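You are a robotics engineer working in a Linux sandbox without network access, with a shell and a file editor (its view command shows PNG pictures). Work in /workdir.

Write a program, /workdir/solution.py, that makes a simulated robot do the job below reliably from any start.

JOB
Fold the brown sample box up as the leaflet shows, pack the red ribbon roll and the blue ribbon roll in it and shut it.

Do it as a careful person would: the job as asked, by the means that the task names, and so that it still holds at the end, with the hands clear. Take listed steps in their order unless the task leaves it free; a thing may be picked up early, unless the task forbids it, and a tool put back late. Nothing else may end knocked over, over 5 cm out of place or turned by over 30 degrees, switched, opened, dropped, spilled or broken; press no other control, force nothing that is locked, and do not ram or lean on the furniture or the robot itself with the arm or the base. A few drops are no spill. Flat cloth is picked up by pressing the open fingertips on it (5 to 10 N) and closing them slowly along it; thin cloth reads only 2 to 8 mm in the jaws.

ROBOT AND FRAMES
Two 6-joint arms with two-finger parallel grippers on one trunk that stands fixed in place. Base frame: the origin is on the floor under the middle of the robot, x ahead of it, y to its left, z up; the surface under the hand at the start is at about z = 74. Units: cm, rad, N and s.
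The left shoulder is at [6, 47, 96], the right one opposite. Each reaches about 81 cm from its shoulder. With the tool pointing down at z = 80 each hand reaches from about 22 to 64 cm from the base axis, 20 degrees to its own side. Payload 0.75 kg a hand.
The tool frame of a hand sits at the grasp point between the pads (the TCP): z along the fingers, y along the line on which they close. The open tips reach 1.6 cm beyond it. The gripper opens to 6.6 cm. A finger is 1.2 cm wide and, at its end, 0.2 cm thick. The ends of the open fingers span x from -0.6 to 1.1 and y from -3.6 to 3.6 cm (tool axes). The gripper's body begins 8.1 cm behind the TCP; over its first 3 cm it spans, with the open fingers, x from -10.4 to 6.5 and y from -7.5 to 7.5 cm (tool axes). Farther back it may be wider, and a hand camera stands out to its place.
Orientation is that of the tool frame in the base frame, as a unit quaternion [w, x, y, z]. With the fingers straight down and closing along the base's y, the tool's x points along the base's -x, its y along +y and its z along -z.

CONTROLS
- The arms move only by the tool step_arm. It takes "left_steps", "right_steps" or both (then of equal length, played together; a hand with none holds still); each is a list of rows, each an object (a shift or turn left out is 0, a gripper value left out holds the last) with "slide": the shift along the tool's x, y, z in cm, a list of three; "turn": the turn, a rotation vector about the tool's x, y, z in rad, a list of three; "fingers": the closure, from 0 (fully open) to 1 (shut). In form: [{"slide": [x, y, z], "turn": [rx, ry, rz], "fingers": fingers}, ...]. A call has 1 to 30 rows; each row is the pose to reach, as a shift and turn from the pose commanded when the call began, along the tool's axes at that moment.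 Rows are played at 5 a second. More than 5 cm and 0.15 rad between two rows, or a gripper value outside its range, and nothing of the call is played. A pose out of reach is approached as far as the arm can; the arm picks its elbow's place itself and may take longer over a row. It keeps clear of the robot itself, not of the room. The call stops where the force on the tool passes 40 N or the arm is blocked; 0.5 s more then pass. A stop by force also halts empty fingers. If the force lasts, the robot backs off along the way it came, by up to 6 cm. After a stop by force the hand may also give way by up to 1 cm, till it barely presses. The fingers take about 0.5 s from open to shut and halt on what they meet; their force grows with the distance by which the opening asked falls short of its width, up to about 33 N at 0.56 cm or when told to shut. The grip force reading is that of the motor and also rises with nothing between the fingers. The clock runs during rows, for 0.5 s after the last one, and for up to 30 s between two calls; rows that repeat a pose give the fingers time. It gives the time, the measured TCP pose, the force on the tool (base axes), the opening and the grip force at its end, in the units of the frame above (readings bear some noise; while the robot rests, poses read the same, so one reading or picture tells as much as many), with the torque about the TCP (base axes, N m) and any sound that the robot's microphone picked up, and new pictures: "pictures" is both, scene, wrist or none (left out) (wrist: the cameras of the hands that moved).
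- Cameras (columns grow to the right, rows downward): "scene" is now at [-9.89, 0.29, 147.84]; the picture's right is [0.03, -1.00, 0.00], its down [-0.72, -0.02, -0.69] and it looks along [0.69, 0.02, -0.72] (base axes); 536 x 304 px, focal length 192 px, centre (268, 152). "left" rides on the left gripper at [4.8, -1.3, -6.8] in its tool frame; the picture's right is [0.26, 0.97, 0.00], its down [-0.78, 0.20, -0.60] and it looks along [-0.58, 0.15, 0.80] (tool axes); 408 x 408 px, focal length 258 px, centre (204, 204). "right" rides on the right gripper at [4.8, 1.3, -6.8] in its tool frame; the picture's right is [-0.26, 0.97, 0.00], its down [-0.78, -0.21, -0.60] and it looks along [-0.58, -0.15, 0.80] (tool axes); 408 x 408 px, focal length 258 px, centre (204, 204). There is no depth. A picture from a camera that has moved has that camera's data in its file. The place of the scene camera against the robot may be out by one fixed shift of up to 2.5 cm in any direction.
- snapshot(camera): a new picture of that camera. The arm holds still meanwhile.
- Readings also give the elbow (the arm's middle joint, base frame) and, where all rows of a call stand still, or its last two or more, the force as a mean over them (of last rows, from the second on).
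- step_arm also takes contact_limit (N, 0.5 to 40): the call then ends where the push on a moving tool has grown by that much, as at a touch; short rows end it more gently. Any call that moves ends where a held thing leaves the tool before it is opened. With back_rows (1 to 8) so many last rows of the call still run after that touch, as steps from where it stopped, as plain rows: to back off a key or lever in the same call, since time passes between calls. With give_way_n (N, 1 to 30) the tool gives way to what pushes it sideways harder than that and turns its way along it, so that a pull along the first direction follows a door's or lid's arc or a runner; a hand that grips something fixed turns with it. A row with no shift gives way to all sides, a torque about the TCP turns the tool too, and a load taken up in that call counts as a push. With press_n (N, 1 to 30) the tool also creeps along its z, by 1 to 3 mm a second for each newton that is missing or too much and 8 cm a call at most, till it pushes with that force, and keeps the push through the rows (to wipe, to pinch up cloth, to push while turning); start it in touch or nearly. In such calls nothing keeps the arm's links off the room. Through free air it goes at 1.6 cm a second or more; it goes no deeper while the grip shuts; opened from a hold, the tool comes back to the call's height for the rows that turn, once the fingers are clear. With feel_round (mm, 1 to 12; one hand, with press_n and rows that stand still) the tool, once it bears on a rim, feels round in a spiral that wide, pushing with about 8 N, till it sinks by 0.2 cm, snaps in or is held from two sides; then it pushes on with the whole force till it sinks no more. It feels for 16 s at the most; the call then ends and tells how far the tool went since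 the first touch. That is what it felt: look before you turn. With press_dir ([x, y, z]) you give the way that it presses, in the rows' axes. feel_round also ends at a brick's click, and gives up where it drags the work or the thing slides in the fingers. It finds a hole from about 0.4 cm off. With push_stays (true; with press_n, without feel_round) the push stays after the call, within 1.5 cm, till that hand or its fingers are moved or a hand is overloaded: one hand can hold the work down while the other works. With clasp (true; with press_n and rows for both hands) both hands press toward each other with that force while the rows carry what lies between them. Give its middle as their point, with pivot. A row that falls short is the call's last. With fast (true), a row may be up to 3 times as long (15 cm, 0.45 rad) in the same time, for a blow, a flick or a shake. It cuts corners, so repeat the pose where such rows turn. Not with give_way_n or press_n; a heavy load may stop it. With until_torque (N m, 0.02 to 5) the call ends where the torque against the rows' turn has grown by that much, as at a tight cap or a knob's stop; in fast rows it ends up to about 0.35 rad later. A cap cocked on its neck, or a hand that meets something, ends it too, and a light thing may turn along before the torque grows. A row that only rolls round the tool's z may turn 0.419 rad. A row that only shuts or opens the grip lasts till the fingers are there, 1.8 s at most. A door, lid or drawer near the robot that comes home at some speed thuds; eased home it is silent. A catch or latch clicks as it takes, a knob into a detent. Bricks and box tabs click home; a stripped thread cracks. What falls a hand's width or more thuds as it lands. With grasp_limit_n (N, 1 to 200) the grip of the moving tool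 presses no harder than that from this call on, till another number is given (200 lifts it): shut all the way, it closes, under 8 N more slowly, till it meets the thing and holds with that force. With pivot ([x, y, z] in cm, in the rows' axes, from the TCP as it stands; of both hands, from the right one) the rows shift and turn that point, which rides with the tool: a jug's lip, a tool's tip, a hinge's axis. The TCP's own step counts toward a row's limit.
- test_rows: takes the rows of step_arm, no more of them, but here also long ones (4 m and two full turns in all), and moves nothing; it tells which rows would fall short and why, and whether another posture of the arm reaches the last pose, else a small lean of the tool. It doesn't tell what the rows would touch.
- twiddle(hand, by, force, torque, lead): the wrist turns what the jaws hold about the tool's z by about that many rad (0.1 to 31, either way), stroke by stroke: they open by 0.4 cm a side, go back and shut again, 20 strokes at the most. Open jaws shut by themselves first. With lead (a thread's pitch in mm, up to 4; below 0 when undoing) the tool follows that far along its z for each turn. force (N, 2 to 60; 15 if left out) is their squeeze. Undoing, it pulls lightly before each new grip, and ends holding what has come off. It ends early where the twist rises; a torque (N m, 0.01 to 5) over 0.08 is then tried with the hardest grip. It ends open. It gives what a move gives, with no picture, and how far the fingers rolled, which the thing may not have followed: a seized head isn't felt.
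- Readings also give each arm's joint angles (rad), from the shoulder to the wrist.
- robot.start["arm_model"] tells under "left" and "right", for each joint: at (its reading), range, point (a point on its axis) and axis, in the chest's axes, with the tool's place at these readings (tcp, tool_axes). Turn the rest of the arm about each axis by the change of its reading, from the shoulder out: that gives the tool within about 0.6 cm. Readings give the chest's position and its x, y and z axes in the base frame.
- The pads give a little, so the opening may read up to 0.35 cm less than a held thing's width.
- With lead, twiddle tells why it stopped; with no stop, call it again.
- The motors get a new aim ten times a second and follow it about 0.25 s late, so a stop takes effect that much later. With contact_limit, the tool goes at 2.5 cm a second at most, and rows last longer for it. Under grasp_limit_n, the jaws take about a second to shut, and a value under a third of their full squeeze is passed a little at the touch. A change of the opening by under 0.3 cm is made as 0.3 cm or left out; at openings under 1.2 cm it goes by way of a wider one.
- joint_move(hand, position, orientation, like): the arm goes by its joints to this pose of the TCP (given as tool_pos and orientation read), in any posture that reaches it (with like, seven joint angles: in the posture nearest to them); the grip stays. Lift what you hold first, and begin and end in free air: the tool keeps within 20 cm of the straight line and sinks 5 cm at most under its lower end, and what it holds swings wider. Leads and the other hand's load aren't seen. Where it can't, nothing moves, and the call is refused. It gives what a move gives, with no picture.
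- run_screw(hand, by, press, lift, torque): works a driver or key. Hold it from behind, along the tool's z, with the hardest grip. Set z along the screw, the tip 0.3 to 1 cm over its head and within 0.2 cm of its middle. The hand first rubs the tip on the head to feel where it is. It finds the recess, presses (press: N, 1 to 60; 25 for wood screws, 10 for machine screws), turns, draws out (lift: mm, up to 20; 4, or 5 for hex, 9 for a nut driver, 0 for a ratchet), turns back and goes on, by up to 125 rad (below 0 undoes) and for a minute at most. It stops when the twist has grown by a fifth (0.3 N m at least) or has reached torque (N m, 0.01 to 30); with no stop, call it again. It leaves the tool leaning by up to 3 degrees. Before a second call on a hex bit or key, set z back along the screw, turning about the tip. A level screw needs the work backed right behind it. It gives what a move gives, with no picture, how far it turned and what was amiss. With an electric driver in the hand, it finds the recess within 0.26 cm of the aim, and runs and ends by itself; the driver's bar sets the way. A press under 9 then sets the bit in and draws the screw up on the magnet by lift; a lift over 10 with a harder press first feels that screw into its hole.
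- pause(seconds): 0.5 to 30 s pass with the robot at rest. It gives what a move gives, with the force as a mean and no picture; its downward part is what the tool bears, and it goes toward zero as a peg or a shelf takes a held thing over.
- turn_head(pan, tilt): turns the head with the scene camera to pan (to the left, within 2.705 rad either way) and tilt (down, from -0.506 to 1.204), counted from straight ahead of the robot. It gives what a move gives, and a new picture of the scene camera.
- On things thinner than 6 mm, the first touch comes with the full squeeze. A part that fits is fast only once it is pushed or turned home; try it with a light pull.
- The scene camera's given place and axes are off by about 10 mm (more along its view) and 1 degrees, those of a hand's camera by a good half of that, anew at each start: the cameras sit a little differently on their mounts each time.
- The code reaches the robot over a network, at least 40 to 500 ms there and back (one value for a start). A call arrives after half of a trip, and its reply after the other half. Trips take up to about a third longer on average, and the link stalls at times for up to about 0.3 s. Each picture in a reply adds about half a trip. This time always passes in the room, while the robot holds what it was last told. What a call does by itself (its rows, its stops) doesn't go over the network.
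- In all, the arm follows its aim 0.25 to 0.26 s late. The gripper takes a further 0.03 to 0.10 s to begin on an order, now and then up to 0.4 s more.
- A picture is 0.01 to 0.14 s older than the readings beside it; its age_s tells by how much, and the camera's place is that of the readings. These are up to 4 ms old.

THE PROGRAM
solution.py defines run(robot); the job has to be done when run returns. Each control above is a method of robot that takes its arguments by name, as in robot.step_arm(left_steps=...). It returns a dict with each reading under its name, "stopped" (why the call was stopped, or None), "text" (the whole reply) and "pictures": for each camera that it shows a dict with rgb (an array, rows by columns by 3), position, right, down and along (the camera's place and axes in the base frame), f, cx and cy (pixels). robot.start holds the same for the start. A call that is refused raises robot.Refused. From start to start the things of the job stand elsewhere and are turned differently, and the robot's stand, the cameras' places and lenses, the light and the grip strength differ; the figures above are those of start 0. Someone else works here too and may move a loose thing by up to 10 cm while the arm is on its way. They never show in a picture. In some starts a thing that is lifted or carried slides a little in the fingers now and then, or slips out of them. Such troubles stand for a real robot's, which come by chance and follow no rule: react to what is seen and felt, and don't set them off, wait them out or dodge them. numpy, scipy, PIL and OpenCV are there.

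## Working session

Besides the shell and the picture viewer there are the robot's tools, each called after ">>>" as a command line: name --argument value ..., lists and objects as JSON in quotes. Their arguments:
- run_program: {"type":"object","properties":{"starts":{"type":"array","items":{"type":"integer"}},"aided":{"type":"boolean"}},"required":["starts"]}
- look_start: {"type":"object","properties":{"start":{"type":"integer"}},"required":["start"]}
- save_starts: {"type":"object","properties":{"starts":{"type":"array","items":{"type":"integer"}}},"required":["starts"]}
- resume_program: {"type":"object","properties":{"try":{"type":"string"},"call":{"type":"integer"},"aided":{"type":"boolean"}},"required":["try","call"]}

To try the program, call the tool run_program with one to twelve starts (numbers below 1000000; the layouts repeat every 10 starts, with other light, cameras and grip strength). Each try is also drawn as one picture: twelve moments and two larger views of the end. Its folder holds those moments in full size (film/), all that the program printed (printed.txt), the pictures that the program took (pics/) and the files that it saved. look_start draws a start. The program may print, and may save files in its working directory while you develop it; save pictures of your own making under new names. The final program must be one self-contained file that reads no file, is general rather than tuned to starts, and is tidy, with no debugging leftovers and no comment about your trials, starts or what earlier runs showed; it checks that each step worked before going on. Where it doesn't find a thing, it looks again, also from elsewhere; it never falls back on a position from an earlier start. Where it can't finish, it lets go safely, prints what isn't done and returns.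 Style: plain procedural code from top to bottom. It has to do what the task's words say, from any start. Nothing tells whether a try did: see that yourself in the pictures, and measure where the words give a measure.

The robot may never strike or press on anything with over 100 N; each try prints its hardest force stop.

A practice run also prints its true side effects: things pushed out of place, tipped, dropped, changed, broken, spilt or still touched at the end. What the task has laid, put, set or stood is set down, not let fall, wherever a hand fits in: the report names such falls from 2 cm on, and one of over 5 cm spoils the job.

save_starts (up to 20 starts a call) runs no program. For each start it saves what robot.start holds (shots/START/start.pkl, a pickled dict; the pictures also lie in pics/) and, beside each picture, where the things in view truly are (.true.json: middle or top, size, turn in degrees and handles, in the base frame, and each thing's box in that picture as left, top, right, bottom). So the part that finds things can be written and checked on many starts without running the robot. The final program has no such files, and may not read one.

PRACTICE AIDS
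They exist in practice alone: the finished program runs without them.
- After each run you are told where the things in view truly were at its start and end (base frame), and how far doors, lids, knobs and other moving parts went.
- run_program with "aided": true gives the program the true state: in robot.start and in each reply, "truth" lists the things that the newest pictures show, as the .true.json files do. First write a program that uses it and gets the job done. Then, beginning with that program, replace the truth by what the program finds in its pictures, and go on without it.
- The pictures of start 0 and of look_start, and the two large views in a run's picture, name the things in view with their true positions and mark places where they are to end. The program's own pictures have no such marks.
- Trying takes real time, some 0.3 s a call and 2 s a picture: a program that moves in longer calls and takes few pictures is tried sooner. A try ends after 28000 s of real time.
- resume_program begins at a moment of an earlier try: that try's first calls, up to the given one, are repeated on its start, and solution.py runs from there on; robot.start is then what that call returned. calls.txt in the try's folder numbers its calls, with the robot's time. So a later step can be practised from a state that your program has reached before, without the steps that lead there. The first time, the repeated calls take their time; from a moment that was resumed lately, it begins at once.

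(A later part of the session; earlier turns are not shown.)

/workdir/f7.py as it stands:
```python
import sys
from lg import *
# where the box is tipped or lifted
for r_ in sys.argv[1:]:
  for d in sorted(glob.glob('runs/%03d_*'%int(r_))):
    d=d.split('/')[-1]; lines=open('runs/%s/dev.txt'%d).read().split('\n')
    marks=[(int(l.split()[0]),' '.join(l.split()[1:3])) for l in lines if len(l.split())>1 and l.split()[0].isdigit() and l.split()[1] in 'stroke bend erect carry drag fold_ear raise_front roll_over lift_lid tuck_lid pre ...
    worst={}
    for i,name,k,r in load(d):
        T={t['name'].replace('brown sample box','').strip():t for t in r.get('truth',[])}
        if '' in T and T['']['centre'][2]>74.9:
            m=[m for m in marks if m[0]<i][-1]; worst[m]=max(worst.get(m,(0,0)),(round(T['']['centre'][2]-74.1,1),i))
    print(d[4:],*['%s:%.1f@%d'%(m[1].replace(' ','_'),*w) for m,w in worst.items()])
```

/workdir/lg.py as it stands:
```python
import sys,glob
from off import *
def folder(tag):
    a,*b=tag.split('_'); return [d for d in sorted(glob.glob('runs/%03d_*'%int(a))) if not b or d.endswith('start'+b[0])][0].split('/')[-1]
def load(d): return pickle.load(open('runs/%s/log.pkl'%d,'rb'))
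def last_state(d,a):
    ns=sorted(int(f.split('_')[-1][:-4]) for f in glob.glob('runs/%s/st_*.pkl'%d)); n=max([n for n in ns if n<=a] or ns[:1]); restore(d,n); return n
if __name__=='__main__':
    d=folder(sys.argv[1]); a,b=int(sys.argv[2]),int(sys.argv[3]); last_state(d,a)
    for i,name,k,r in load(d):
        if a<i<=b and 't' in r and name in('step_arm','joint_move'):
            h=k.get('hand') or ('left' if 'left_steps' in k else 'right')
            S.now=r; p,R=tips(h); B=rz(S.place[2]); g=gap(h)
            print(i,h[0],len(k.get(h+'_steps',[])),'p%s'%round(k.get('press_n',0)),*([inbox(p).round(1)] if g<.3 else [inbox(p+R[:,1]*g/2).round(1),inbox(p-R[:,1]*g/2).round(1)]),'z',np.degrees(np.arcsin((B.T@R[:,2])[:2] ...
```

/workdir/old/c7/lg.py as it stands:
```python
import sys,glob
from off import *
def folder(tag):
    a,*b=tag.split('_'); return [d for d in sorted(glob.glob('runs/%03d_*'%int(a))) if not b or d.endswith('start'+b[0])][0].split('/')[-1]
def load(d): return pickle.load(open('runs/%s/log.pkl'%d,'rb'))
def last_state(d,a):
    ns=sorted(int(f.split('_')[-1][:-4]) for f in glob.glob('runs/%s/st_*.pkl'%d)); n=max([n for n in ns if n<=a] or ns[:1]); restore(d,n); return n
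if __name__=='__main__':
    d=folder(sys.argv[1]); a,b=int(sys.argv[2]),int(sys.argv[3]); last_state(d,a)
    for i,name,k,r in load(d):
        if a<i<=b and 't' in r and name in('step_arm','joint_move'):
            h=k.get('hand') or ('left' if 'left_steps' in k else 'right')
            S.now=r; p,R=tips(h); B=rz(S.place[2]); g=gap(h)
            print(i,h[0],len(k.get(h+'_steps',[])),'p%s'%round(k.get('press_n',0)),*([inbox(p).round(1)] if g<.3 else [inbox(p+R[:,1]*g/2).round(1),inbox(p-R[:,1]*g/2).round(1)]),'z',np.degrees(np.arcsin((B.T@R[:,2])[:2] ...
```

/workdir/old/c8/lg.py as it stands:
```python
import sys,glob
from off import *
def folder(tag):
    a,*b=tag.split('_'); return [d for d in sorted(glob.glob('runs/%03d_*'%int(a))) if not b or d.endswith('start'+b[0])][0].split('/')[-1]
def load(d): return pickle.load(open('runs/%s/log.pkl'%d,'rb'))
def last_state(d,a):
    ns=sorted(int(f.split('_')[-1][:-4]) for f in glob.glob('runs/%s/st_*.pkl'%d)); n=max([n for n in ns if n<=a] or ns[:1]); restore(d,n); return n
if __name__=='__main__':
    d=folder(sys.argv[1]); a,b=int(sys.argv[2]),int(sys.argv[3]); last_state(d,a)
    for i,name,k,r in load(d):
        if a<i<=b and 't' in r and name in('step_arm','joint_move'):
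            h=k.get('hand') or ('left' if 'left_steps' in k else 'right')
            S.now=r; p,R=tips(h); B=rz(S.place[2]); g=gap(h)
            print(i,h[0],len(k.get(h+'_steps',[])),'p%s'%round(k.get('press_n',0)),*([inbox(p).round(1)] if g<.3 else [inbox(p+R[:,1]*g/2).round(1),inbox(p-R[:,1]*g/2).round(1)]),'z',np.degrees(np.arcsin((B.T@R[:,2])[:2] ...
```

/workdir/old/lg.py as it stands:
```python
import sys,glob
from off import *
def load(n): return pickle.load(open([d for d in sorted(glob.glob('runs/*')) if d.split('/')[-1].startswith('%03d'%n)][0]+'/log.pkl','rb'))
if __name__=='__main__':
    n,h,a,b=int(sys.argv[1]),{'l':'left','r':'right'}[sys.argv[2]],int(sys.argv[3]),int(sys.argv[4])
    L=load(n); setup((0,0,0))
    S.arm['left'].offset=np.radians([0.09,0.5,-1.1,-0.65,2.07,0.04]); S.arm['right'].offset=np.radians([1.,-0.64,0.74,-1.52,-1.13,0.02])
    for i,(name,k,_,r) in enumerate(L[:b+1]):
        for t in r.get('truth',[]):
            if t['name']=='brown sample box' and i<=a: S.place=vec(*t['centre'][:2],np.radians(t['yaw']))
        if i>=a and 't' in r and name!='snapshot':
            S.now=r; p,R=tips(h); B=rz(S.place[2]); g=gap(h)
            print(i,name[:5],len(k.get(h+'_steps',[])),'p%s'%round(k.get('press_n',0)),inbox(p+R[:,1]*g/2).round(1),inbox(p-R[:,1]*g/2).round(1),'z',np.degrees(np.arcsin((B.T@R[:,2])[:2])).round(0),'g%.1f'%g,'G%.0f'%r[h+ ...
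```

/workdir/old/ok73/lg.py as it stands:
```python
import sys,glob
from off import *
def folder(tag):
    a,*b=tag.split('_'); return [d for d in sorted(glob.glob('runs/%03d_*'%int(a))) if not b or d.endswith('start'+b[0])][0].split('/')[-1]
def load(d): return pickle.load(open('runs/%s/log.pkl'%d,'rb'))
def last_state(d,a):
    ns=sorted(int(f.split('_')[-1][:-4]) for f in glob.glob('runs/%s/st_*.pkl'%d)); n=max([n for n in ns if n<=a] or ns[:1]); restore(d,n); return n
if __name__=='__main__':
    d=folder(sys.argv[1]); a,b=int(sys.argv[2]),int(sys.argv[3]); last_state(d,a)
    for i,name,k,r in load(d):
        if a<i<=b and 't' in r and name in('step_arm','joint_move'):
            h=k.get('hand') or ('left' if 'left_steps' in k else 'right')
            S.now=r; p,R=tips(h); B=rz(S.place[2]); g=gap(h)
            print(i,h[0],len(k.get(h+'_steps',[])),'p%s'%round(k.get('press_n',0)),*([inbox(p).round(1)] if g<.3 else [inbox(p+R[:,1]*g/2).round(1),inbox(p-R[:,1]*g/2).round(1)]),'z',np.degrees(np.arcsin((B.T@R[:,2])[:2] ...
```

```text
truly, at the start (base frame, cm): brown sample box middle [43.5, 1.9, 74.1], turned -166.0 degrees; ribbon roll middle [35.5, 33.8, 74.9], turned -105.0 degrees; brown sample box inside top [43.5, 1.7, 74.3], turned -166.0 degrees; ribbon roll middle [50.9, 31.0, 74.9], turned -119.0 degrees; brown sample box inner wall middle [39.4, 17.5, 74.1], turned to 0.0 degrees (shut 90.0, open 0.0); brown sample box wall top middle [40.1, 14.9, 74.1], turned to -0.0 degrees (shut 90.0, open 0.0); brown sample box right side middle [33.7, -0.7, 74.1], turned to -0.0 degrees (shut 90.0, open 0.0); brown sample box front wall middle [40.8, 12.2, 74.1], turned to -0.0 degrees (shut 90.0, open 0.0); brown sample box right front ear middle [31.0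, 9.8, 74.1], turned to -0.0 degrees (shut 90.0, open 0.0); brown sample box right back ear middle [36.3, -10.9, 74.1], turned to 0.0 degrees (shut 90.0, open 0.0); brown sample box left front ear middle [50.6, 14.8, 74.1], turned to -0.0 degrees (shut 90.0, open 0.0); brown sample box back wall middle [46.1, -8.4, 74.1], turned to -0.0 degrees (shut 90.0, open 0.0); brown sample box right lid wing middle [39.9, -20.8, 74.1], turned to 0.0 degrees (shut 90.0, open 0.0); brown sample box lid middle [48.6, -18.2, 74.1], turned to 0.0 degrees (shut 90.0, open 0.0); brown sample box left side middle [53.3, 4.4, 74.1], turned to -0.0 degrees (shut 90.0, open 0.0); brown sample box left back ear middle [55.9, -5.9, 74.1], turned to 0.0 degrees (shut 90.0, open 0.0)
truly, at the end (base frame, cm): brown sample box wall top middle [39.2, 8.2, 79.1], turned to 88.8 degrees (shut 90.0, open 0.0); brown sample box front wall middle [39.1, 8.5, 76.6], turned to 89.5 degrees (shut 90.0, open 0.0); brown sample box inner wall middle [39.2, 7.8, 76.6], turned to 91.2 degrees (shut 90.0, open 0.0); brown sample box lid flap middle [39.3, 7.4, 77.0], turned to 86.1 degrees (shut 90.0, open 0.0); brown sample box back wall middle [41.6, -7.7, 76.6], turned to 87.5 degrees (shut 90.0, open 0.0); brown sample box lid middle [40.5, -0.3, 79.0], turned to 92.7 degrees (shut 90.0, open 0.0); brown sample box right lid wing middle [33.5, -1.0, 77.1], turned to 96.7 degrees (shut 90.0, open 0.0); brown sample box right side middle [32.8, -0.7, 76.6], turned to 89.2 degrees (shut 90.0, open 0.0); brown sample box left side middle [47.9, 1.6, 76.6], turned to 89.2 degrees (shut 90.0, open 0.0)
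truly, parts that move: brown sample box inner wall turns from 90 (shut) to 0 (open) degrees: 0 at the start, -0.1 to 123.4 on the way, 91.2 at the end; brown sample box wall top turns from 90 (shut) to 0 (open) degrees: -0 at the start, -3.1 to 93.6 on the way, 88.8 at the end; brown sample box right side turns from 90 (shut) to 0 (open) degrees: -0 at the start, -0 to 142.8 on the way, 89.2 at the end; brown sample box front wall turns from 90 (shut) to 0 (open) degrees: -0 at the start, -0.3 to 90.7 on the way, 89.5 at the end; brown sample box right front ear turns from 90 (shut) to 0 (open) degrees: -0 at the start, -18.3 to 166.3 on the way, 89.6 at the end; brown sample box right back ear turns from 90 (shut) to 0 (open) degrees: 0 at the start, -18.3 to 153.1 on the way, 89.6 at the end; brown sample box left front ear turns from 90 (shut) to 0 (open) degrees: -0 at the start, -13.7 to 160.8 on the way, 89.6 at the end; brown sample box back wall turns from 90 (shut) to 0 (open) degrees: -0 at the start, -1.1 to 90.5 on the way, 87.5 at the end
The box is folded, packed and shut.

start 165: the program ran to its end; ended at 2238 s after 1228 calls; force stops 4, the hardest at 40 N; side effects: none; picture: runs/085_start165/film.png
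truly, at the start (base frame, cm): brown sample box middle [46.3, -1.4, 74.1], turned -168.0 degrees; ribbon roll middle [42.6, 33.2, 74.9], turned -101.0 degrees; brown sample box inside top [46.4, -1.6, 74.3], turned -168.0 degrees; ribbon roll middle [51.7, 28.6, 74.9], turned -58.0 degrees; brown sample box right side middle [36.4, -3.6, 74.1], turned to -0.0 degrees (shut 90.0, open 0.0); brown sample box right back ear middle [38.7, -13.9, 74.1], turned to 0.0 degrees (shut 90.0, open 0.0); brown sample box back wall middle [48.6, -11.8, 74.1], turned to -0.0 degrees (shut 90.0, open 0.0); brown sample box right front ear middle [34.2, 6.9, 74.1], turned to -0.0 degrees (shut 90.0, open 0.0); brown sample box right lid wing middle [41.9, -23.9, 74.1], turned to 0.0 degrees (shut 90.0, open 0.0); brown sample box front wall middle [44.1, 8.9, 74.1], turned to -0.0 degrees (shut 90.0, open 0.0); brown sample box wall top middle [43.5, 11.7, 74.1], turned to -0.0 degrees (shut 90.0, open 0.0); brown sample box lid middle [50.7, -21.7, 74.1], turned to 0.0 degrees (shut 90.0, open 0.0); brown sample box inner wall middle [42.9, 14.4, 74.1], turned to 0.0 degrees (shut 90.0, open 0.0); brown sample box left side middle [56.2, 0.7, 74.1], turned to -0.0 degrees (shut 90.0, open 0.0); brown sample box left back ear middle [58.4, -9.6, 74.1], turned to 0.0 degrees (shut 90.0, open 0.0); brown sample box left front ear middle [53.9, 11.2, 74.1], turned to -0.0 degrees (shut 90.0, open 0.0)
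truly, at the end (base frame, cm): brown sample box middle [40.0, 0.3, 74.1], turned -179.0 degrees; brown sample box wall top middle [39.8, 8.1, 79.1], turned to 88.5 degrees (shut 90.0, open 0.0); brown sample box right front ear middle [35.1, 8.0, 76.6], turned to 89.6 degrees (shut 90.0, open 0.0); brown sample box front wall middle [39.8, 8.5, 76.6], turned to 89.5 degrees (shut 90.0, open 0.0); brown sample box inner wall middle [39.8, 7.8, 76.6], turned to 91.5 degrees (shut 90.0, open 0.0); brown sample box lid flap middle [39.9, 7.3, 76.9], turned to 85.8 degrees (shut 90.0, open 0.0); brown sample box right back ear middle [35.2, -7.6, 76.6], turned to 89.4 degrees (shut 90.0, open 0.0); brown sample box back wall middle [40.1, -8.0, 76.6], turned to 87.5 degrees (shut 90.0, open 0.0); brown sample box right side middle [32.3, 0.2, 76.6], turned to 89.3 degrees (shut 90.0, open 0.0); brown sample box lid middle [40.0, -0.4, 79.0], turned to 93.0 degrees (shut 90.0, open 0.0); brown sample box left side middle [47.6, 0.4, 76.6], turned to 89.3 degrees (shut 90.0, open 0.0)
truly, parts that move: brown sample box right side turns from 90 (shut) to 0 (open) degrees: -0 at the start, -0 to 146.3 on the way, 89.3 at the end; brown sample box right back ear turns from 90 (shut) to 0 (open) degrees: 0 at the start, -27.7 to 153.1 on the way, 89.4 at the end; brown sample box back wall turns from 90 (shut) to 0 (open) degrees: -0 at the start, -1.6 to 90.5 on the way, 87.5 at the end; brown sample box right front ear turns from 90 (shut) to 0 (open) degrees: -0 at the start, -27.7 to 166.8 on the way, 89.6 at the end; brown sample box right lid wing turns from 90 (shut) to 0 (open) degrees: 0 at the start, 0 to 168.5 on the way, 96.1 at the end; brown sample box front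 wall turns from 90 (shut) to 0 (open) degrees: -0 at the start, -0.3 to 91.5 on the way, 89.5 at the end; brown sample box wall top turns from 90 (shut) to 0 (open) degrees: -0 at the start, -3.3 to 93.8 on the way, 88.5 at the end; brown sample box lid turns from 90 (shut) to 0 (open) degrees: 0 at the start, -0.7 to 93 on the way, 93 at the end
The box is folded, packed and shut.

start 167: the program ran to its end; ended at 1792 s after 1158 calls; force stops 3, the hardest at 40 N; side effects: none; picture: runs/085_start167/film.png
truly, at the start (base frame, cm): brown sample box middle [44.5, -2.0, 74.1], turned -150.0 degrees; ribbon roll middle [39.6, 32.3, 74.9], turned -113.0 degrees; brown sample box inside top [44.6, -2.1, 74.3], turned -150.0 degrees; ribbon roll middle [56.7, 32.9, 74.9], turned -120.0 degrees; brown sample box right front ear middle [30.4, 2.2, 74.1], turned to -0.0 degrees (shut 90.0, open 0.0); brown sample box right side middle [35.8, -7.1, 74.1], turned to -0.0 degrees (shut 90.0, open 0.0); brown sample box inner wall middle [36.4, 12.0, 74.1], turned to 0.0 degrees (shut 90.0, open 0.0); brown sample box left front ear middle [47.9, 12.4, 74.1], turned to -0.0 degrees (shut 90.0, open 0.0); brown sample box front wall middle [39.2, 7.2, 74.1], turned to -0.0 degrees (shut 90.0, open 0.0); brown sample box wall top middle [37.8, 9.6, 74.1], turned to -0.0 degrees (shut 90.0, open 0.0); brown sample box right back ear middle [41.1, -16.2, 74.1], turned to 0.0 degrees (shut 90.0, open 0.0); brown sample box back wall middle [49.9, -11.2, 74.1], turned to -0.0 degrees (shut 90.0, open 0.0); brown sample box left side middle [53.3, 3.1, 74.1], turned to -0.0 degrees (shut 90.0, open 0.0); brown sample box right lid wing middle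 [47.3, -24.8, 74.1], turned to 0.0 degrees (shut 90.0, open 0.0); brown sample box left back ear middle [58.6, -6.0, 74.1], turned to 0.0 degrees (shut 90.0, open 0.0); brown sample box lid middle [55.0, -19.9, 74.1], turned to 0.0 degrees (shut 90.0, open 0.0)
truly, at the end (base frame, cm): brown sample box middle [41.1, -0.3, 74.1], turned 179.0 degrees; brown sample box wall top middle [41.3, 7.5, 79.1], turned to 88.0 degrees (shut 90.0, open 0.0); brown sample box right front ear middle [36.5, 7.6, 76.6], turned to 89.6 degrees (shut 90.0, open 0.0); brown sample box front wall middle [41.3, 7.8, 76.6], turned to 89.4 degrees (shut 90.0, open 0.0); brown sample box inner wall middle [41.3, 7.1, 76.7], turned to 91.7 degrees (shut 90.0, open 0.0); brown sample box lid flap middle [41.3, 6.7, 77.0], turned to 86.4 degrees (shut 90.0, open 0.0); brown sample box back wall middle [40.9, -8.6, 76.6], turned to 87.5 degrees (shut 90.0, open 0.0); brown sample box right side middle [33.4, -0.2, 76.6], turned to 89.2 degrees (shut 90.0, open 0.0); brown sample box right lid wing middle [34.0, -0.6, 77.1], turned to 94.1 degrees (shut 90.0, open 0.0); brown sample box lid middle [41.1, -1.1, 79.0], turned to 92.7 degrees (shut 90.0, open 0.0); brown sample box left side middle [48.8, -0.5, 76.6], turned to 89.2 degrees (shut 90.0, open 0.0)
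truly, parts that move: brown sample box right front ear turns from 90 (shut) to 0 (open) degrees: -0 at the start, -20 to 166.4 on the way, 89.6 at the end; brown sample box right side turns from 90 (shut) to 0 (open) degrees: -0 at the start, -0 to 143.5 on the way, 89.2 at the end; brown sample box inner wall turns from 90 (shut) to 0 (open) degrees: 0 at the start, -0.1 to 122.9 on the way, 91.7 at the end; brown sample box left front ear turns from 90 (shut) to 0 (open) degrees: -0 at the start, -14.4 to 161.9 on the way, 89.6 at the end; brown sample box front wall turns from 90 (shut) to 0 (open) degrees: -0 at the start, -0.7 to 92.4 on the way, 89.4 at the end; brown sample box wall top turns from 90 (shut) to 0 (open) degrees: -0 at the start, -3.5 to 90.4 on the way, 88 at the end; brown sample box right back ear turns from 90 (shut) to 0 (open) degrees: 0 at the start, -20 to 153.1 on the way, 89.4 at the end; brown sample box back wall turns from 90 (shut) to 0 (open) degrees: -0 at the start, -1.3 to 90.5 on the way, 87.5 at the end
The box is folded, packed and shut.

start 168: the program ran to its end; ended at 1841 s after 1242 calls; force stops 1, the hardest at 40 N; side effects: none; picture: runs/085_start168/film.png
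truly, at the start (base frame, cm): brown sample box middle [41.0, 6.5, 74.1], turned 152.0 degrees; ribbon roll middle [36.6, 31.9, 74.9], turned -87.0 degrees; brown sample box inside top [41.0, 6.4, 74.3], turned 152.0 degrees; ribbon roll middle [45.5, 30.8, 74.9], turned -114.0 degrees; brown sample box back wall middle [36.1, -2.9, 74.1], turned to -0.0 degrees (shut 90.0, open 0.0); brown sample box right back ear middle [27.2, 1.9, 74.1], turned to 0.0 degrees (shut 90.0, open 0.0); brown sample box right side middle [32.1, 11.2, 74.1], turned to -0.0 degrees (shut 90.0, open 0.0); brown sample box lid middle [31.4, -11.8, 74.1], turned to 0.0 degrees (shut 90.0, open 0.0); brown sample box left back ear middle [45.0, -7.6, 74.1], turned to 0.0 degrees (shut 90.0, open 0.0); brown sample box right lid wing middle [23.2, -7.9, 74.1], turned to 0.0 degrees (shut 90.0, open 0.0); brown sample box left side middle [50.0, 1.8, 74.1], turned to -0.0 degrees (shut 90.0, open 0.0); brown sample box left lid wing middle [39.2, -16.3, 74.1], turned to 0.0 degrees (shut 90.0, open 0.0); brown sample box front wall middle [46.0, 15.9, 74.1], turned to -0.0 degrees (shut 90.0, open 0.0); brown sample box right front ear middle [37.1, 20.7, 74.1], turned to -0.0 degrees (shut 90.0, open 0.0); brown sample box lid flap middle [26.8, -20.3, 74.1], turned to 0.0 degrees (shut 90.0, open 0.0); brown sample box wall top middle [47.3, 18.4, 74.1], turned to -0.0 degrees (shut 90.0, open 0.0)
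truly, at the end (base frame, cm): brown sample box middle [40.1, -3.2, 74.1], turned 179.0 degrees; brown sample box wall top middle [40.3, 4.7, 79.1], turned to 87.7 degrees (shut 90.0, open 0.0); brown sample box right front ear middle [35.5, 4.8, 76.6], turned to 89.6 degrees (shut 90.0, open 0.0); brown sample box front wall middle [40.3, 5.0, 76.6], turned to 89.4 degrees (shut 90.0, open 0.0); brown sample box right back ear middle [35.0, -10.9, 76.6], turned to 89.4 degrees (shut 90.0, open 0.0); brown sample box inner wall middle [40.2, 4.3, 76.7], turned to 92.2 degrees (shut 90.0, open 0.0); brown sample box lid flap middle [40.2, 3.9, 77.0], turned to 86.3 degrees (shut 90.0, open 0.0); brown sample box back wall middle [39.9, -11.4, 76.6], turned to 87.4 degrees (shut 90.0, open 0.0); brown sample box lid middle [40.1, -3.9, 79.0], turned to 92.6 degrees (shut 90.0, open 0.0); brown sample box right side middle [32.4, -3.0, 76.6], turned to 89.2 degrees (shut 90.0, open 0.0); brown sample box right lid wing middle [33.0, -3.4, 77.2], turned to 94.6 degrees (shut 90.0, open 0.0); brown sample box left side middle [47.8, -3.3, 76.6], turned to 89.2 degrees (shut 90.0, open 0.0)
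truly, parts that move: brown sample box back wall turns from 90 (shut) to 0 (open) degrees: -0 at the start, -1.2 to 90.5 on the way, 87.4 at the end; brown sample box right back ear turns from 90 (shut) to 0 (open) degrees: 0 at the start, -10.9 to 148.7 on the way, 89.4 at the end; brown sample box right side turns from 90 (shut) to 0 (open) degrees: -0 at the start, -0 to 139.8 on the way, 89.2 at the end; brown sample box lid turns from 90 (shut) to 0 (open) degrees: 0 at the start, -0.6 to 92.6 on the way, 92.6 at the end; brown sample box left back ear turns from 90 (shut) to 0 (open) degrees: 0 at the start, -12.1 to 152.4 on the way, 89.5 at the end; brown sample box right lid wing turns from 90 (shut) to 0 (open) degrees: 0 at the start, 0 to 169.5 on the way, 94.6 at the end; brown sample box left side turns from 90 (shut) to 0 (open) degrees: -0 at the start, -0 to 140.4 on the way, 89.2 at the end; brown sample box left lid wing turns from 90 (shut) to 0 (open) degrees: 0 at the start, 0 to 165.7 on the way, 94.6 at the end
The box is folded, packed and shut.

start 169: the program ran to its end; ended at 2053 s after 1151 calls; force stops 0; side effects: none; picture: runs/085_start169/film.png
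truly, at the start (base frame, cm): brown sample box middle [39.8, 1.6, 74.1], turned 152.0 degrees; ribbon roll middle [46.2, 28.6, 74.9], turned -93.0 degrees; brown sample box inside top [39.7, 1.5, 74.3], turned 152.0 degrees; ribbon roll middle [58.6, 27.8, 74.9], turned -54.0 degrees; brown sample box right back ear middle [25.9, -2.8, 74.1], turned to 0.0 degrees (shut 90.0, open 0.0); brown sample box right front ear middle [36.0, 15.9, 74.1], turned to -0.0 degrees (shut 90.0, open 0.0); brown sample box right side middle [30.9, 6.5, 74.1], turned to -0.0 degrees (shut 90.0, open 0.0); brown sample box back wall middle [34.7, -7.7, 74.1], turned to -0.0 degrees (shut 90.0, open 0.0); brown sample box inner wall middle [47.5, 15.8, 74.1], turned to -0.0 degrees (shut 90.0, open 0.0); brown sample box right lid wing middle [21.8, -12.5, 74.1], turned to 0.0 degrees (shut 90.0, open 0.0); brown sample box wall top middle [46.2, 13.4, 74.1], turned to -0.0 degrees (shut 90.0, open 0.0); brown sample box lid middle [29.9, -16.6, 74.1], turned to 0.0 degrees (shut 90.0, open 0.0); brown sample box front wall middle [44.9, 11.0, 74.1], turned to -0.0 degrees (shut 90.0, open 0.0); brown sample box left back ear middle [43.6, -12.5, 74.1], turned to 0.0 degrees (shut 90.0, open 0.0); brown sample box left side middle [48.7, -3.2, 74.1], turned to -0.0 degrees (shut 90.0, open 0.0); brown sample box left lid wing middle [37.7, -21.2, 74.1], turned to 0.0 degrees (shut 90.0, open 0.0)
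truly, at the end (base frame, cm): brown sample box middle [40.2, -1.0, 74.1], turned -172.0 degrees; ribbon roll middle [43.2, 0.5, 75.2], turned -78.0 degrees; brown sample box inside top [40.2, -1.1, 74.3], turned -172.0 degrees; ribbon roll middle [58.6, 27.8, 74.9], turned -54.0 degrees; brown sample box lid flap middle [43.7, -24.9, 88.2], turned to 49.3 degrees (shut 90.0, open 0.0); brown sample box right lid wing middle [35.8, -19.2, 82.9], turned to 94.5 degrees (shut 90.0, open 0.0); brown sample box lid middle [42.9, -19.2, 81.3], turned to 14.0 degrees (shut 90.0, open 0.0); brown sample box wall top middle [39.0, 6.8, 79.1], turned to 82.0 degrees (shut 90.0, open 0.0); brown sample box left lid wing middle [49.7, -17.2, 82.9], turned to 95.8 degrees (shut 90.0, open 0.0); brown sample box front wall middle [39.0, 7.1, 76.6], turned to 89.5 degrees (shut 90.0, open 0.0); brown sample box inner wall middle [39.1, 6.4, 76.7], turned to 97.1 degrees (shut 90.0, open 0.0); brown sample box right back ear middle [36.5, -9.8, 76.7], turned to 81.7 degrees (shut 90.0, open 0.0); brown sample box back wall middle [41.7, -11.2, 75.2], turned to 26.4 degrees (shut 90.0, open 0.0); brown sample box right side middle [32.6, -2.1, 76.6], turned to 88.7 degrees (shut 90.0, open 0.0); brown sample box left back ear middle [46.3, -8.4, 76.7], turned to 81.7 degrees (shut 90.0, open 0.0); brown sample box left side middle [47.8, 0.2, 76.6], turned to 88.7 degrees (shut 90.0, open 0.0)
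truly, parts that move: brown sample box right back ear turns from 90 (shut) to 0 (open) degrees: 0 at the start, -27.2 to 155 on the way, 81.7 at the end; brown sample box right front ear turns from 90 (shut) to 0 (open) degrees: -0 at the start, -26.9 to 165.8 on the way, 89.6 at the end; brown sample box right side turns from 90 (shut) to 0 (open) degrees: -0 at the start, -0 to 148.1 on the way, 88.7 at the end; brown sample box back wall turns from 90 (shut) to 0 (open) degrees: -0 at the start, -1.3 to 77.7 on the way, 26.4 at the end; brown sample box inner wall turns from 90 (shut) to 0 (open) degrees: -0 at the start, -0.3 to 124.2 on the way, 97.1 at the end; brown sample box right lid wing turns from 90 (shut) to 0 (open) degrees: 0 at the start, 0 to 165.3 on the way, 94.5 at the end; brown sample box wall top turns from 90 (shut) to 0 (open) degrees: -0 at the start, -3.8 to 93.9 on the way, 82 at the end; brown sample box lid turns from 90 (shut) to 0 (open) degrees: 0 at the start, -0.5 to 39.8 on the way, 14 at the end
Stopped: the blue roll is not packed - not done: pack rolls, shut box

start 170: the program ran to its end; ended at 2071 s after 1333 calls; force stops 2, the hardest at 40 N; side effects: none; picture: runs/085_start170/film.png
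truly, at the start (base frame, cm): brown sample box middle [32.7, -18.6, 74.1], turned 151.0 degrees; ribbon roll middle [52.2, 0.3, 74.9], turned -117.0 degrees; brown sample box inside top [32.6, -18.7, 74.3], turned 151.0 degrees; ribbon roll middle [56.9, -10.1, 74.9], turned -171.0 degrees; box leaflet middle [60.8, -47.5, 87.3], turned -147.0 degrees; brown sample box left back ear middle [36.4, -32.7, 74.1], turned to 0.0 degrees (shut 90.0, open 0.0); brown sample box left lid wing middle [30.5, -41.4, 74.1], turned to 0.0 degrees (shut 90.0, open 0.0); brown sample box left side middle [41.5, -23.5, 74.1], turned to -0.0 degrees (shut 90.0, open 0.0); brown sample box back wall middle [27.5, -27.9, 74.1], turned to -0.0 degrees (shut 90.0, open 0.0); brown sample box lid middle [22.7, -36.7, 74.1], turned to 0.0 degrees (shut 90.0, open 0.0); brown sample box left front ear middle [46.7, -14.1, 74.1], turned to -0.0 degrees (shut 90.0, open 0.0); brown sample box lid flap middle [18.0, -45.2, 74.1], turned to 0.0 degrees (shut 90.0, open 0.0); brown sample box front wall middle [37.8, -9.3, 74.1], turned to -0.0 degrees (shut 90.0, open 0.0); brown sample box right side middle [23.8, -13.7, 74.1], turned to -0.0 degrees (shut 90.0, open 0.0); brown sample box wall top middle [39.2, -6.8, 74.1], turned to -0.0 degrees (shut 90.0, open 0.0); brown sample box inner wall middle [40.5, -4.4, 74.1], turned to 0.0 degrees (shut 90.0, open 0.0)
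truly, at the end (base frame, cm): brown sample box back wall middle [39.7, -15.7, 76.6], turned to 88.1 degrees (shut 90.0, open 0.0); box leaflet middle [60.8, -47.5, 87.3], turned -147.0 degrees; brown sample box lid middle [40.6, -8.2, 79.0], turned to 91.9 degrees (shut 90.0, open 0.0); brown sample box right lid wing middle [33.6, -7.1, 77.2], turned to 95.4 degrees (shut 90.0, open 0.0); brown sample box right side middle [33.0, -6.7, 76.6], turned to 89.2 degrees (shut 90.0, open 0.0); brown sample box wall top middle [41.5, 0.3, 79.1], turned to 87.7 degrees (shut 90.0, open 0.0); brown sample box front wall middle [41.5, 0.6, 76.6], turned to 89.5 degrees (shut 90.0, open 0.0); brown sample box inner wall middle [41.4, -0.1, 76.7], turned to 92.4 degrees (shut 90.0, open 0.0); brown sample box left side middle [48.3, -8.4, 76.6], turned to 89.2 degrees (shut 90.0, open 0.0); brown sample box lid flap middle [41.4, -0.5, 77.0], turned to 87.0 degrees (shut 90.0, open 0.0)
truly, parts that move: brown sample box left back ear turns from 90 (shut) to 0 (open) degrees: 0 at the start, -17.5 to 151.8 on the way, 89.8 at the end; brown sample box left lid wing turns from 90 (shut) to 0 (open) degrees: 0 at the start, 0 to 162.6 on the way, 91.5 at the end; brown sample box left side turns from 90 (shut) to 0 (open) degrees: -0 at the start, -0 to 142.6 on the way, 89.2 at the end; brown sample box back wall turns from 90 (shut) to 0 (open) degrees: -0 at the start, -1 to 90.5 on the way, 88.1 at the end; brown sample box lid turns from 90 (shut) to 0 (open) degrees: 0 at the start, -0.6 to 91.9 on the way, 91.9 at the end; brown sample box left front ear turns from 90 (shut) to 0 (open) degrees: -0 at the start, -17.6 to 162.8 on the way, 89.6 at the end; brown sample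 box lid flap turns from 90 (shut) to 0 (open) degrees: 0 at the start, 0 to 138.6 on the way, 87 at the end; brown sample box front wall turns from 90 (shut) to 0 (open) degrees: -0 at the start, -0.3 to 91.7 on the way, 89.5 at the end
The box is folded, packed and shut.

start 171: the program ran to its end; ended at 1940 s after 1181 calls; force stops 1, the hardest at 40 N; side effects: none; picture: runs/085_start171/film.png
truly, at the start (base frame, cm): brown sample box middle [45.9, 3.9, 74.1], turned -178.0 degrees; ribbon roll middle [35.3, 30.0, 74.9], turned -91.0 degrees; brown sample box inside top [45.9, 3.8, 74.3], turned -178.0 degrees; ribbon roll middle [47.2, 32.2, 74.9], turned -73.0 degrees; brown sample box right back ear middle [36.3, -7.0, 74.1], turned to 0.0 degrees (shut 90.0, open 0.0); brown sample box right side middle [35.8, 3.5, 74.1], turned to -0.0 degrees (shut 90.0, open 0.0); brown sample box back wall middle [46.4, -6.7, 74.1], turned to -0.0 degrees (shut 90.0, open 0.0); brown sample box right lid wing middle [37.7, -17.5, 74.1], turned to 0.0 degrees (shut 90.0, open 0.0); brown sample box right front ear middle [35.4, 14.3, 74.1], turned to -0.0 degrees (shut 90.0, open 0.0); brown sample box lid middle [46.8, -16.8, 74.1], turned to 0.0 degrees (shut 90.0, open 0.0); brown sample box front wall middle [45.5, 14.6, 74.1], turned to -0.0 degrees (shut 90.0, open 0.0); brown sample box left back ear middle [56.5, -6.2, 74.1], turned to 0.0 degrees (shut 90.0, open 0.0); brown sample box left side middle [56.0, 4.4, 74.1], turned to -0.0 degrees (shut 90.0, open 0.0); brown sample box wall top middle [45.4, 17.3, 74.1], turned to -0.0 degrees (shut 90.0, open 0.0); brown sample box left lid wing middle [55.9, -16.7, 74.1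], turned to 0.0 degrees (shut 90.0, open 0.0); brown sample box inner wall middle [45.3, 20.1, 74.1], turned to 0.0 degrees (shut 90.0, open 0.0)
truly, at the end (base frame, cm): brown sample box wall top middle [38.7, 7.6, 79.1], turned to 88.4 degrees (shut 90.0, open 0.0); brown sample box front wall middle [38.7, 7.9, 76.6], turned to 89.5 degrees (shut 90.0, open 0.0); brown sample box inner wall middle [38.8, 7.3, 76.6], turned to 91.6 degrees (shut 90.0, open 0.0); brown sample box lid flap middle [38.9, 6.8, 76.9], turned to 85.6 degrees (shut 90.0, open 0.0); brown sample box back wall middle [41.0, -8.4, 76.6], turned to 87.5 degrees (shut 90.0, open 0.0); brown sample box lid middle [39.9, -0.9, 79.0], turned to 93.2 degrees (shut 90.0, open 0.0); brown sample box right side middle [32.2, -1.2, 76.6], turned to 89.3 degrees (shut 90.0, open 0.0); brown sample box right lid wing middle [32.9, -1.6, 77.1], turned to 93.1 degrees (shut 90.0, open 0.0); brown sample box left side middle [47.4, 0.9, 76.6], turned to 89.3 degrees (shut 90.0, open 0.0)
truly, parts that move: brown sample box right back ear turns from 90 (shut) to 0 (open) degrees: 0 at the start, -13.3 to 150.9 on the way, 89.7 at the end; brown sample box right side turns from 90 (shut) to 0 (open) degrees: -0 at the start, -0 to 141 on the way, 89.3 at the end; brown sample box back wall turns from 90 (shut) to 0 (open) degrees: -0 at the start, -1.1 to 90.5 on the way, 87.5 at the end; brown sample box right lid wing turns from 90 (shut) to 0 (open) degrees: 0 at the start, 0 to 165 on the way, 93.1 at the end; brown sample box right front ear turns from 90 (shut) to 0 (open) degrees: -0 at the start, -13.4 to 166.3 on the way, 89.6 at the end; brown sample box lid turns from 90 (shut) to 0 (open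) degrees: 0 at the start, -0.5 to 93.3 on the way, 93.2 at the end; brown sample box front wall turns from 90 (shut) to 0 (open) degrees: -0 at the start, -3.2 to 92.4 on the way, 89.5 at the end; brown sample box left back ear turns from 90 (shut) to 0 (open) degrees: 0 at the start, -11.8 to 150.1 on the way, 89.7 at the end
The box is folded, packed and shut.

start 174: the program ran to its end; ended at 1993 s after 1134 calls; force stops 1, the hardest at 40 N; side effects: none; picture: runs/085_start174/film.png
truly, at the start (base frame, cm): brown sample box middle [43.5, 1.9, 74.1], turned -166.0 degrees; ribbon roll middle [35.5, 33.8, 74.9], turned -105.0 degrees; brown sample box inside top [43.5, 1.7, 74.3], turned -166.0 degrees; ribbon roll middle [50.9, 31.0, 74.9], turned -119.0 degrees; brown sample box right side middle [33.7, -0.7, 74.1], turned to -0.0 degrees (shut 90.0, open 0.0); brown sample box right back ear middle [36.3, -10.9, 74.1], turned to 0.0 degrees (shut 90.0, open 0.0); brown sample box right front ear middle [31.0, 9.8, 74.1], turned to -0.0 degrees (shut 90.0, open 0.0); brown sample box back wall middle [46.1, -8.4, 74.1], turned to -0.0 degrees (shut 90.0, open 0.0); brown sample box front wall middle [40.8, 12.2, 74.1], turned to -0.0 degrees (shut 90.0, open 0.0); brown sample box inner wall middle [39.4, 17.5, 74.1], turned to 0.0 degrees (shut 90.0, open 0.0); brown sample box wall top middle [40.1, 14.9, 74.1], turned to -0.0 degrees (shut 90.0, open 0.0); brown sample box right lid wing middle [39.9, -20.8, 74.1], turned to 0.0 degrees (shut 90.0, open 0.0); brown sample box left front ear middle [50.6, 14.8, 74.1], turned to -0.0 degrees (shut 90.0, open 0.0); brown sample box lid middle [48.6, -18.2, 74.1], turned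 to 0.0 degrees (shut 90.0, open 0.0); brown sample box left side middle [53.3, 4.4, 74.1], turned to -0.0 degrees (shut 90.0, open 0.0); brown sample box left back ear middle [55.9, -5.9, 74.1], turned to 0.0 degrees (shut 90.0, open 0.0)
truly, at the end (base frame, cm): brown sample box wall top middle [38.3, 8.5, 79.1], turned to 88.3 degrees (shut 90.0, open 0.0); brown sample box front wall middle [38.2, 8.8, 76.6], turned to 89.5 degrees (shut 90.0, open 0.0); brown sample box inner wall middle [38.4, 8.2, 76.6], turned to 91.7 degrees (shut 90.0, open 0.0); brown sample box lid flap middle [38.4, 7.7, 76.9], turned to 85.8 degrees (shut 90.0, open 0.0); brown sample box lid middle [40.0, 0.1, 79.0], turned to 93.0 degrees (shut 90.0, open 0.0); brown sample box back wall middle [41.5, -7.3, 76.6], turned to 87.5 degrees (shut 90.0, open 0.0); brown sample box right side middle [32.3, -0.7, 76.6], turned to 89.3 degrees (shut 90.0, open 0.0); brown sample box right lid wing middle [33.0, -1.0, 77.1], turned to 94.8 degrees (shut 90.0, open 0.0); brown sample box left side middle [47.4, 2.3, 76.6], turned to 89.3 degrees (shut 90.0, open 0.0)
truly, parts that move: brown sample box right side turns from 90 (shut) to 0 (open) degrees: -0 at the start, -0 to 143.1 on the way, 89.3 at the end; brown sample box right back ear turns from 90 (shut) to 0 (open) degrees: 0 at the start, -18.9 to 154.9 on the way, 89.7 at the end; brown sample box right front ear turns from 90 (shut) to 0 (open) degrees: -0 at the start, -19 to 165.9 on the way, 89.6 at the end; brown sample box back wall turns from 90 (shut) to 0 (open) degrees: -0 at the start, -1.3 to 90.5 on the way, 87.5 at the end; brown sample box front wall turns from 90 (shut) to 0 (open) degrees: -0 at the start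, -0.8 to 91.3 on the way, 89.5 at the end; brown sample box inner wall turns from 90 (shut) to 0 (open) degrees: 0 at the start, -0.1 to 122 on the way, 91.7 at the end; brown sample box wall top turns from 90 (shut) to 0 (open) degrees: -0 at the start, -3.4 to 93.9 on the way, 88.3 at the end; brown sample box right lid wing turns from 90 (shut) to 0 (open) degrees: 0 at the start, 0 to 167.4 on the way, 94.8 at the end
The box is folded, packed and shut.

start 176: the program ran to its end; ended at 2030 s after 1230 calls; force stops 1, the hardest at 40 N; side effects: none; picture: runs/085_start176/film.png
truly, at the start (base frame, cm): brown sample box middle [41.6, -20.1, 74.1], turned 130.0 degrees; ribbon roll middle [46.8, 2.8, 74.9], turned -171.0 degrees; brown sample box inside top [41.5, -20.2, 74.3], turned 130.0 degrees; ribbon roll middle [61.0, -5.5, 74.9], turned -121.0 degrees; brown sample box right front ear middle [43.2, -5.4, 74.1], turned to -0.0 degrees (shut 90.0, open 0.0); brown sample box back wall middle [33.5, -27.0, 74.1], turned to -0.0 degrees (shut 90.0, open 0.0); brown sample box left back ear middle [40.1, -34.6, 74.1], turned to 0.0 degrees (shut 90.0, open 0.0); brown sample box right side middle [35.0, -12.4, 74.1], turned to -0.0 degrees (shut 90.0, open 0.0); brown sample box lid middle [25.8, -33.5, 74.1], turned to 0.0 degrees (shut 90.0, open 0.0); brown sample box left lid wing middle [31.5, -40.6, 74.1], turned to 0.0 degrees (shut 90.0, open 0.0); brown sample box right back ear middle [27.0, -19.2, 74.1], turned to 0.0 degrees (shut 90.0, open 0.0); brown sample box left side middle [48.1, -27.8, 74.1], turned to -0.0 degrees (shut 90.0, open 0.0); brown sample box right lid wing middle [19.7, -26.8, 74.1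], turned to 0.0 degrees (shut 90.0, open 0.0); brown sample box front wall middle [49.7, -13.2, 74.1], turned to -0.0 degrees (shut 90.0, open 0.0); brown sample box wall top middle [51.8, -11.4, 74.1], turned to -0.0 degrees (shut 90.0, open 0.0); brown sample box inner wall middle [53.9, -9.6, 74.1], turned to 0.0 degrees (shut 90.0, open 0.0)
truly, at the end (base frame, cm): brown sample box back wall middle [37.1, -17.6, 76.6], turned to 87.5 degrees (shut 90.0, open 0.0); box leaflet middle [61.7, -45.5, 87.3], turned -145.0 degrees; brown sample box lid middle [37.4, -10.0, 78.9], turned to 93.5 degrees (shut 90.0, open 0.0); brown sample box right side middle [29.8, -9.0, 76.6], turned to 89.6 degrees (shut 90.0, open 0.0); brown sample box left side middle [45.1, -9.6, 76.6], turned to 89.6 degrees (shut 90.0, open 0.0); brown sample box wall top middle [37.8, -1.5, 79.0], turned to 92.3 degrees (shut 90.0, open 0.0); brown sample box front wall middle [37.8, -1.1, 76.6], turned to 89.4 degrees (shut 90.0, open 0.0); brown sample box inner wall middle [37.8, -1.8, 76.6], turned to 87.1 degrees (shut 90.0, open 0.0)
truly, parts that move: brown sample box right front ear turns from 90 (shut) to 0 (open) degrees: -0 at the start, -21.2 to 161.6 on the way, 89.6 at the end; brown sample box back wall turns from 90 (shut) to 0 (open) degrees: -0 at the start, -1.2 to 90.5 on the way, 87.5 at the end; brown sample box left back ear turns from 90 (shut) to 0 (open) degrees: 0 at the start, -18.4 to 150.6 on the way, 89.7 at the end; brown sample box right side turns from 90 (shut) to 0 (open) degrees: -0 at the start, -0 to 144 on the way, 89.6 at the end; brown sample box lid turns from 90 (shut) to 0 (open) degrees: 0 at the start, -1.4 to 93.6 on the way, 93.5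 at the end; brown sample box left lid wing turns from 90 (shut) to 0 (open) degrees: 0 at the start, 0 to 168 on the way, 95.1 at the end; brown sample box right back ear turns from 90 (shut) to 0 (open) degrees: 0 at the start, -21.1 to 155 on the way, 89.7 at the end; brown sample box left side turns from 90 (shut) to 0 (open) degrees: -0 at the start, -0 to 142.9 on the way, 89.6 at the end
The box is folded, packed and shut.
```

```bash
cd /workdir && python f7.py 85; tail -42 runs/085_start169/dev.txt | cut -c1-170
```

```text
start161
start162
start163
start164
start165 stroke_right:0.9@868
start167
start168 carry_[40.:1.3@906
start169
start170
start171
start174 stroke_right:1.2@83
start176
862 stroke right lid wing
884 look t1523 (42.1 -0.9 181) e(-0.0 0.7 1) cpu1
884 stroke right lid wing
908 look t1565 (42.9 -1.4 180) e(0.0 0.6 0) cpu1
908 stroke right lid wing
933 look t1609 (43.3 -1.7 181) e(0.1 0.7 1) RW=73/73 cpu1
933 bend right lid wing 168
941   bent: want [14.1  1.8] got 15 r [ 4.3 22.3  0.6] g2.0 [ 4.  1. 23.] box [0.2 0.6] 0 RW=165
949 look t1639 (43.4 -1.8 181) e(0.1 0.6 1) RW=96/95 cpu1
949 stroke lid flap
981 look t1692 (42.8 -1.2 181) e(0.1 0.6 1) cpu1
981 stroke lid flap
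1005 look t1734 (42.3 -1.1 181) e(0.0 0.6 1) cpu1
1005 stroke lid flap
1029 look t1775 (41.7 0.2 180) e(0.0 0.6 0) cpu1
1029 stroke lid flap
1056 look t1824 (41.5 -0.6 180) e(-0.0 0.5 1) FL=77/78 cpu1
1056 lift_lid
1056 carry [40.    0.    3.31]
1069 look t1848 (40.0 0.0 190) e(0.1 0.4 1) cpu1
1080 look t1867 (40.7 -1.1 190) e(-0.0 0.3 1) cpu0
1098 look t1904 (40.9 -1.5 189) e(0.0 0.5 1) LBE=82/82 RBE=77/82 WT=90/82 IW=90/97 BW=28/28 LID=15/15 FL=50/49 cpu1
1107 look t1915 (40.2 -0.3 190) e(0.0 0.7 2) RBE=81/82 WT=90/82 IW=90/97 cpu1
1107 move_roll red
1131 look t1953 (40.2 -0.4 190) e(0.0 0.6 2) WT=90/82 IW=90/97 cpu1
1131   score -9.0 margin -9.0 
1131 withdraw
1135 look t1976 (40.2 -0.3 190) e(0.0 0.7 2) WT=90/82 IW=90/97 cpu1
1135   score -9.0 margin -9.0 
1135 withdraw
1139 look t1994 (40.2 -0.3 190) e(0.0 0.7 2) WT=90/82 IW=90/97 cpu1
1139   score -9.0 margin -9.0 
1139 withdraw
1143 look t2014 (40.2 -0.3 190) e(0.0 0.7 2) WT=90/82 IW=90/97 cpu1
1143   score -9.0 margin -9.0 
1143 withdraw
1147 look t2034 (40.2 -0.3 190) e(0.0 0.7 2) WT=90/82 IW=90/97 cpu1
1147   score -9.0 margin -9.0 
1147 withdraw
1151 look t2052 (40.2 -0.3 190) e(0.0 0.7 2) WT=90/82 IW=90/97 cpu1
1151 withdraw
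1151 end real 1069
```

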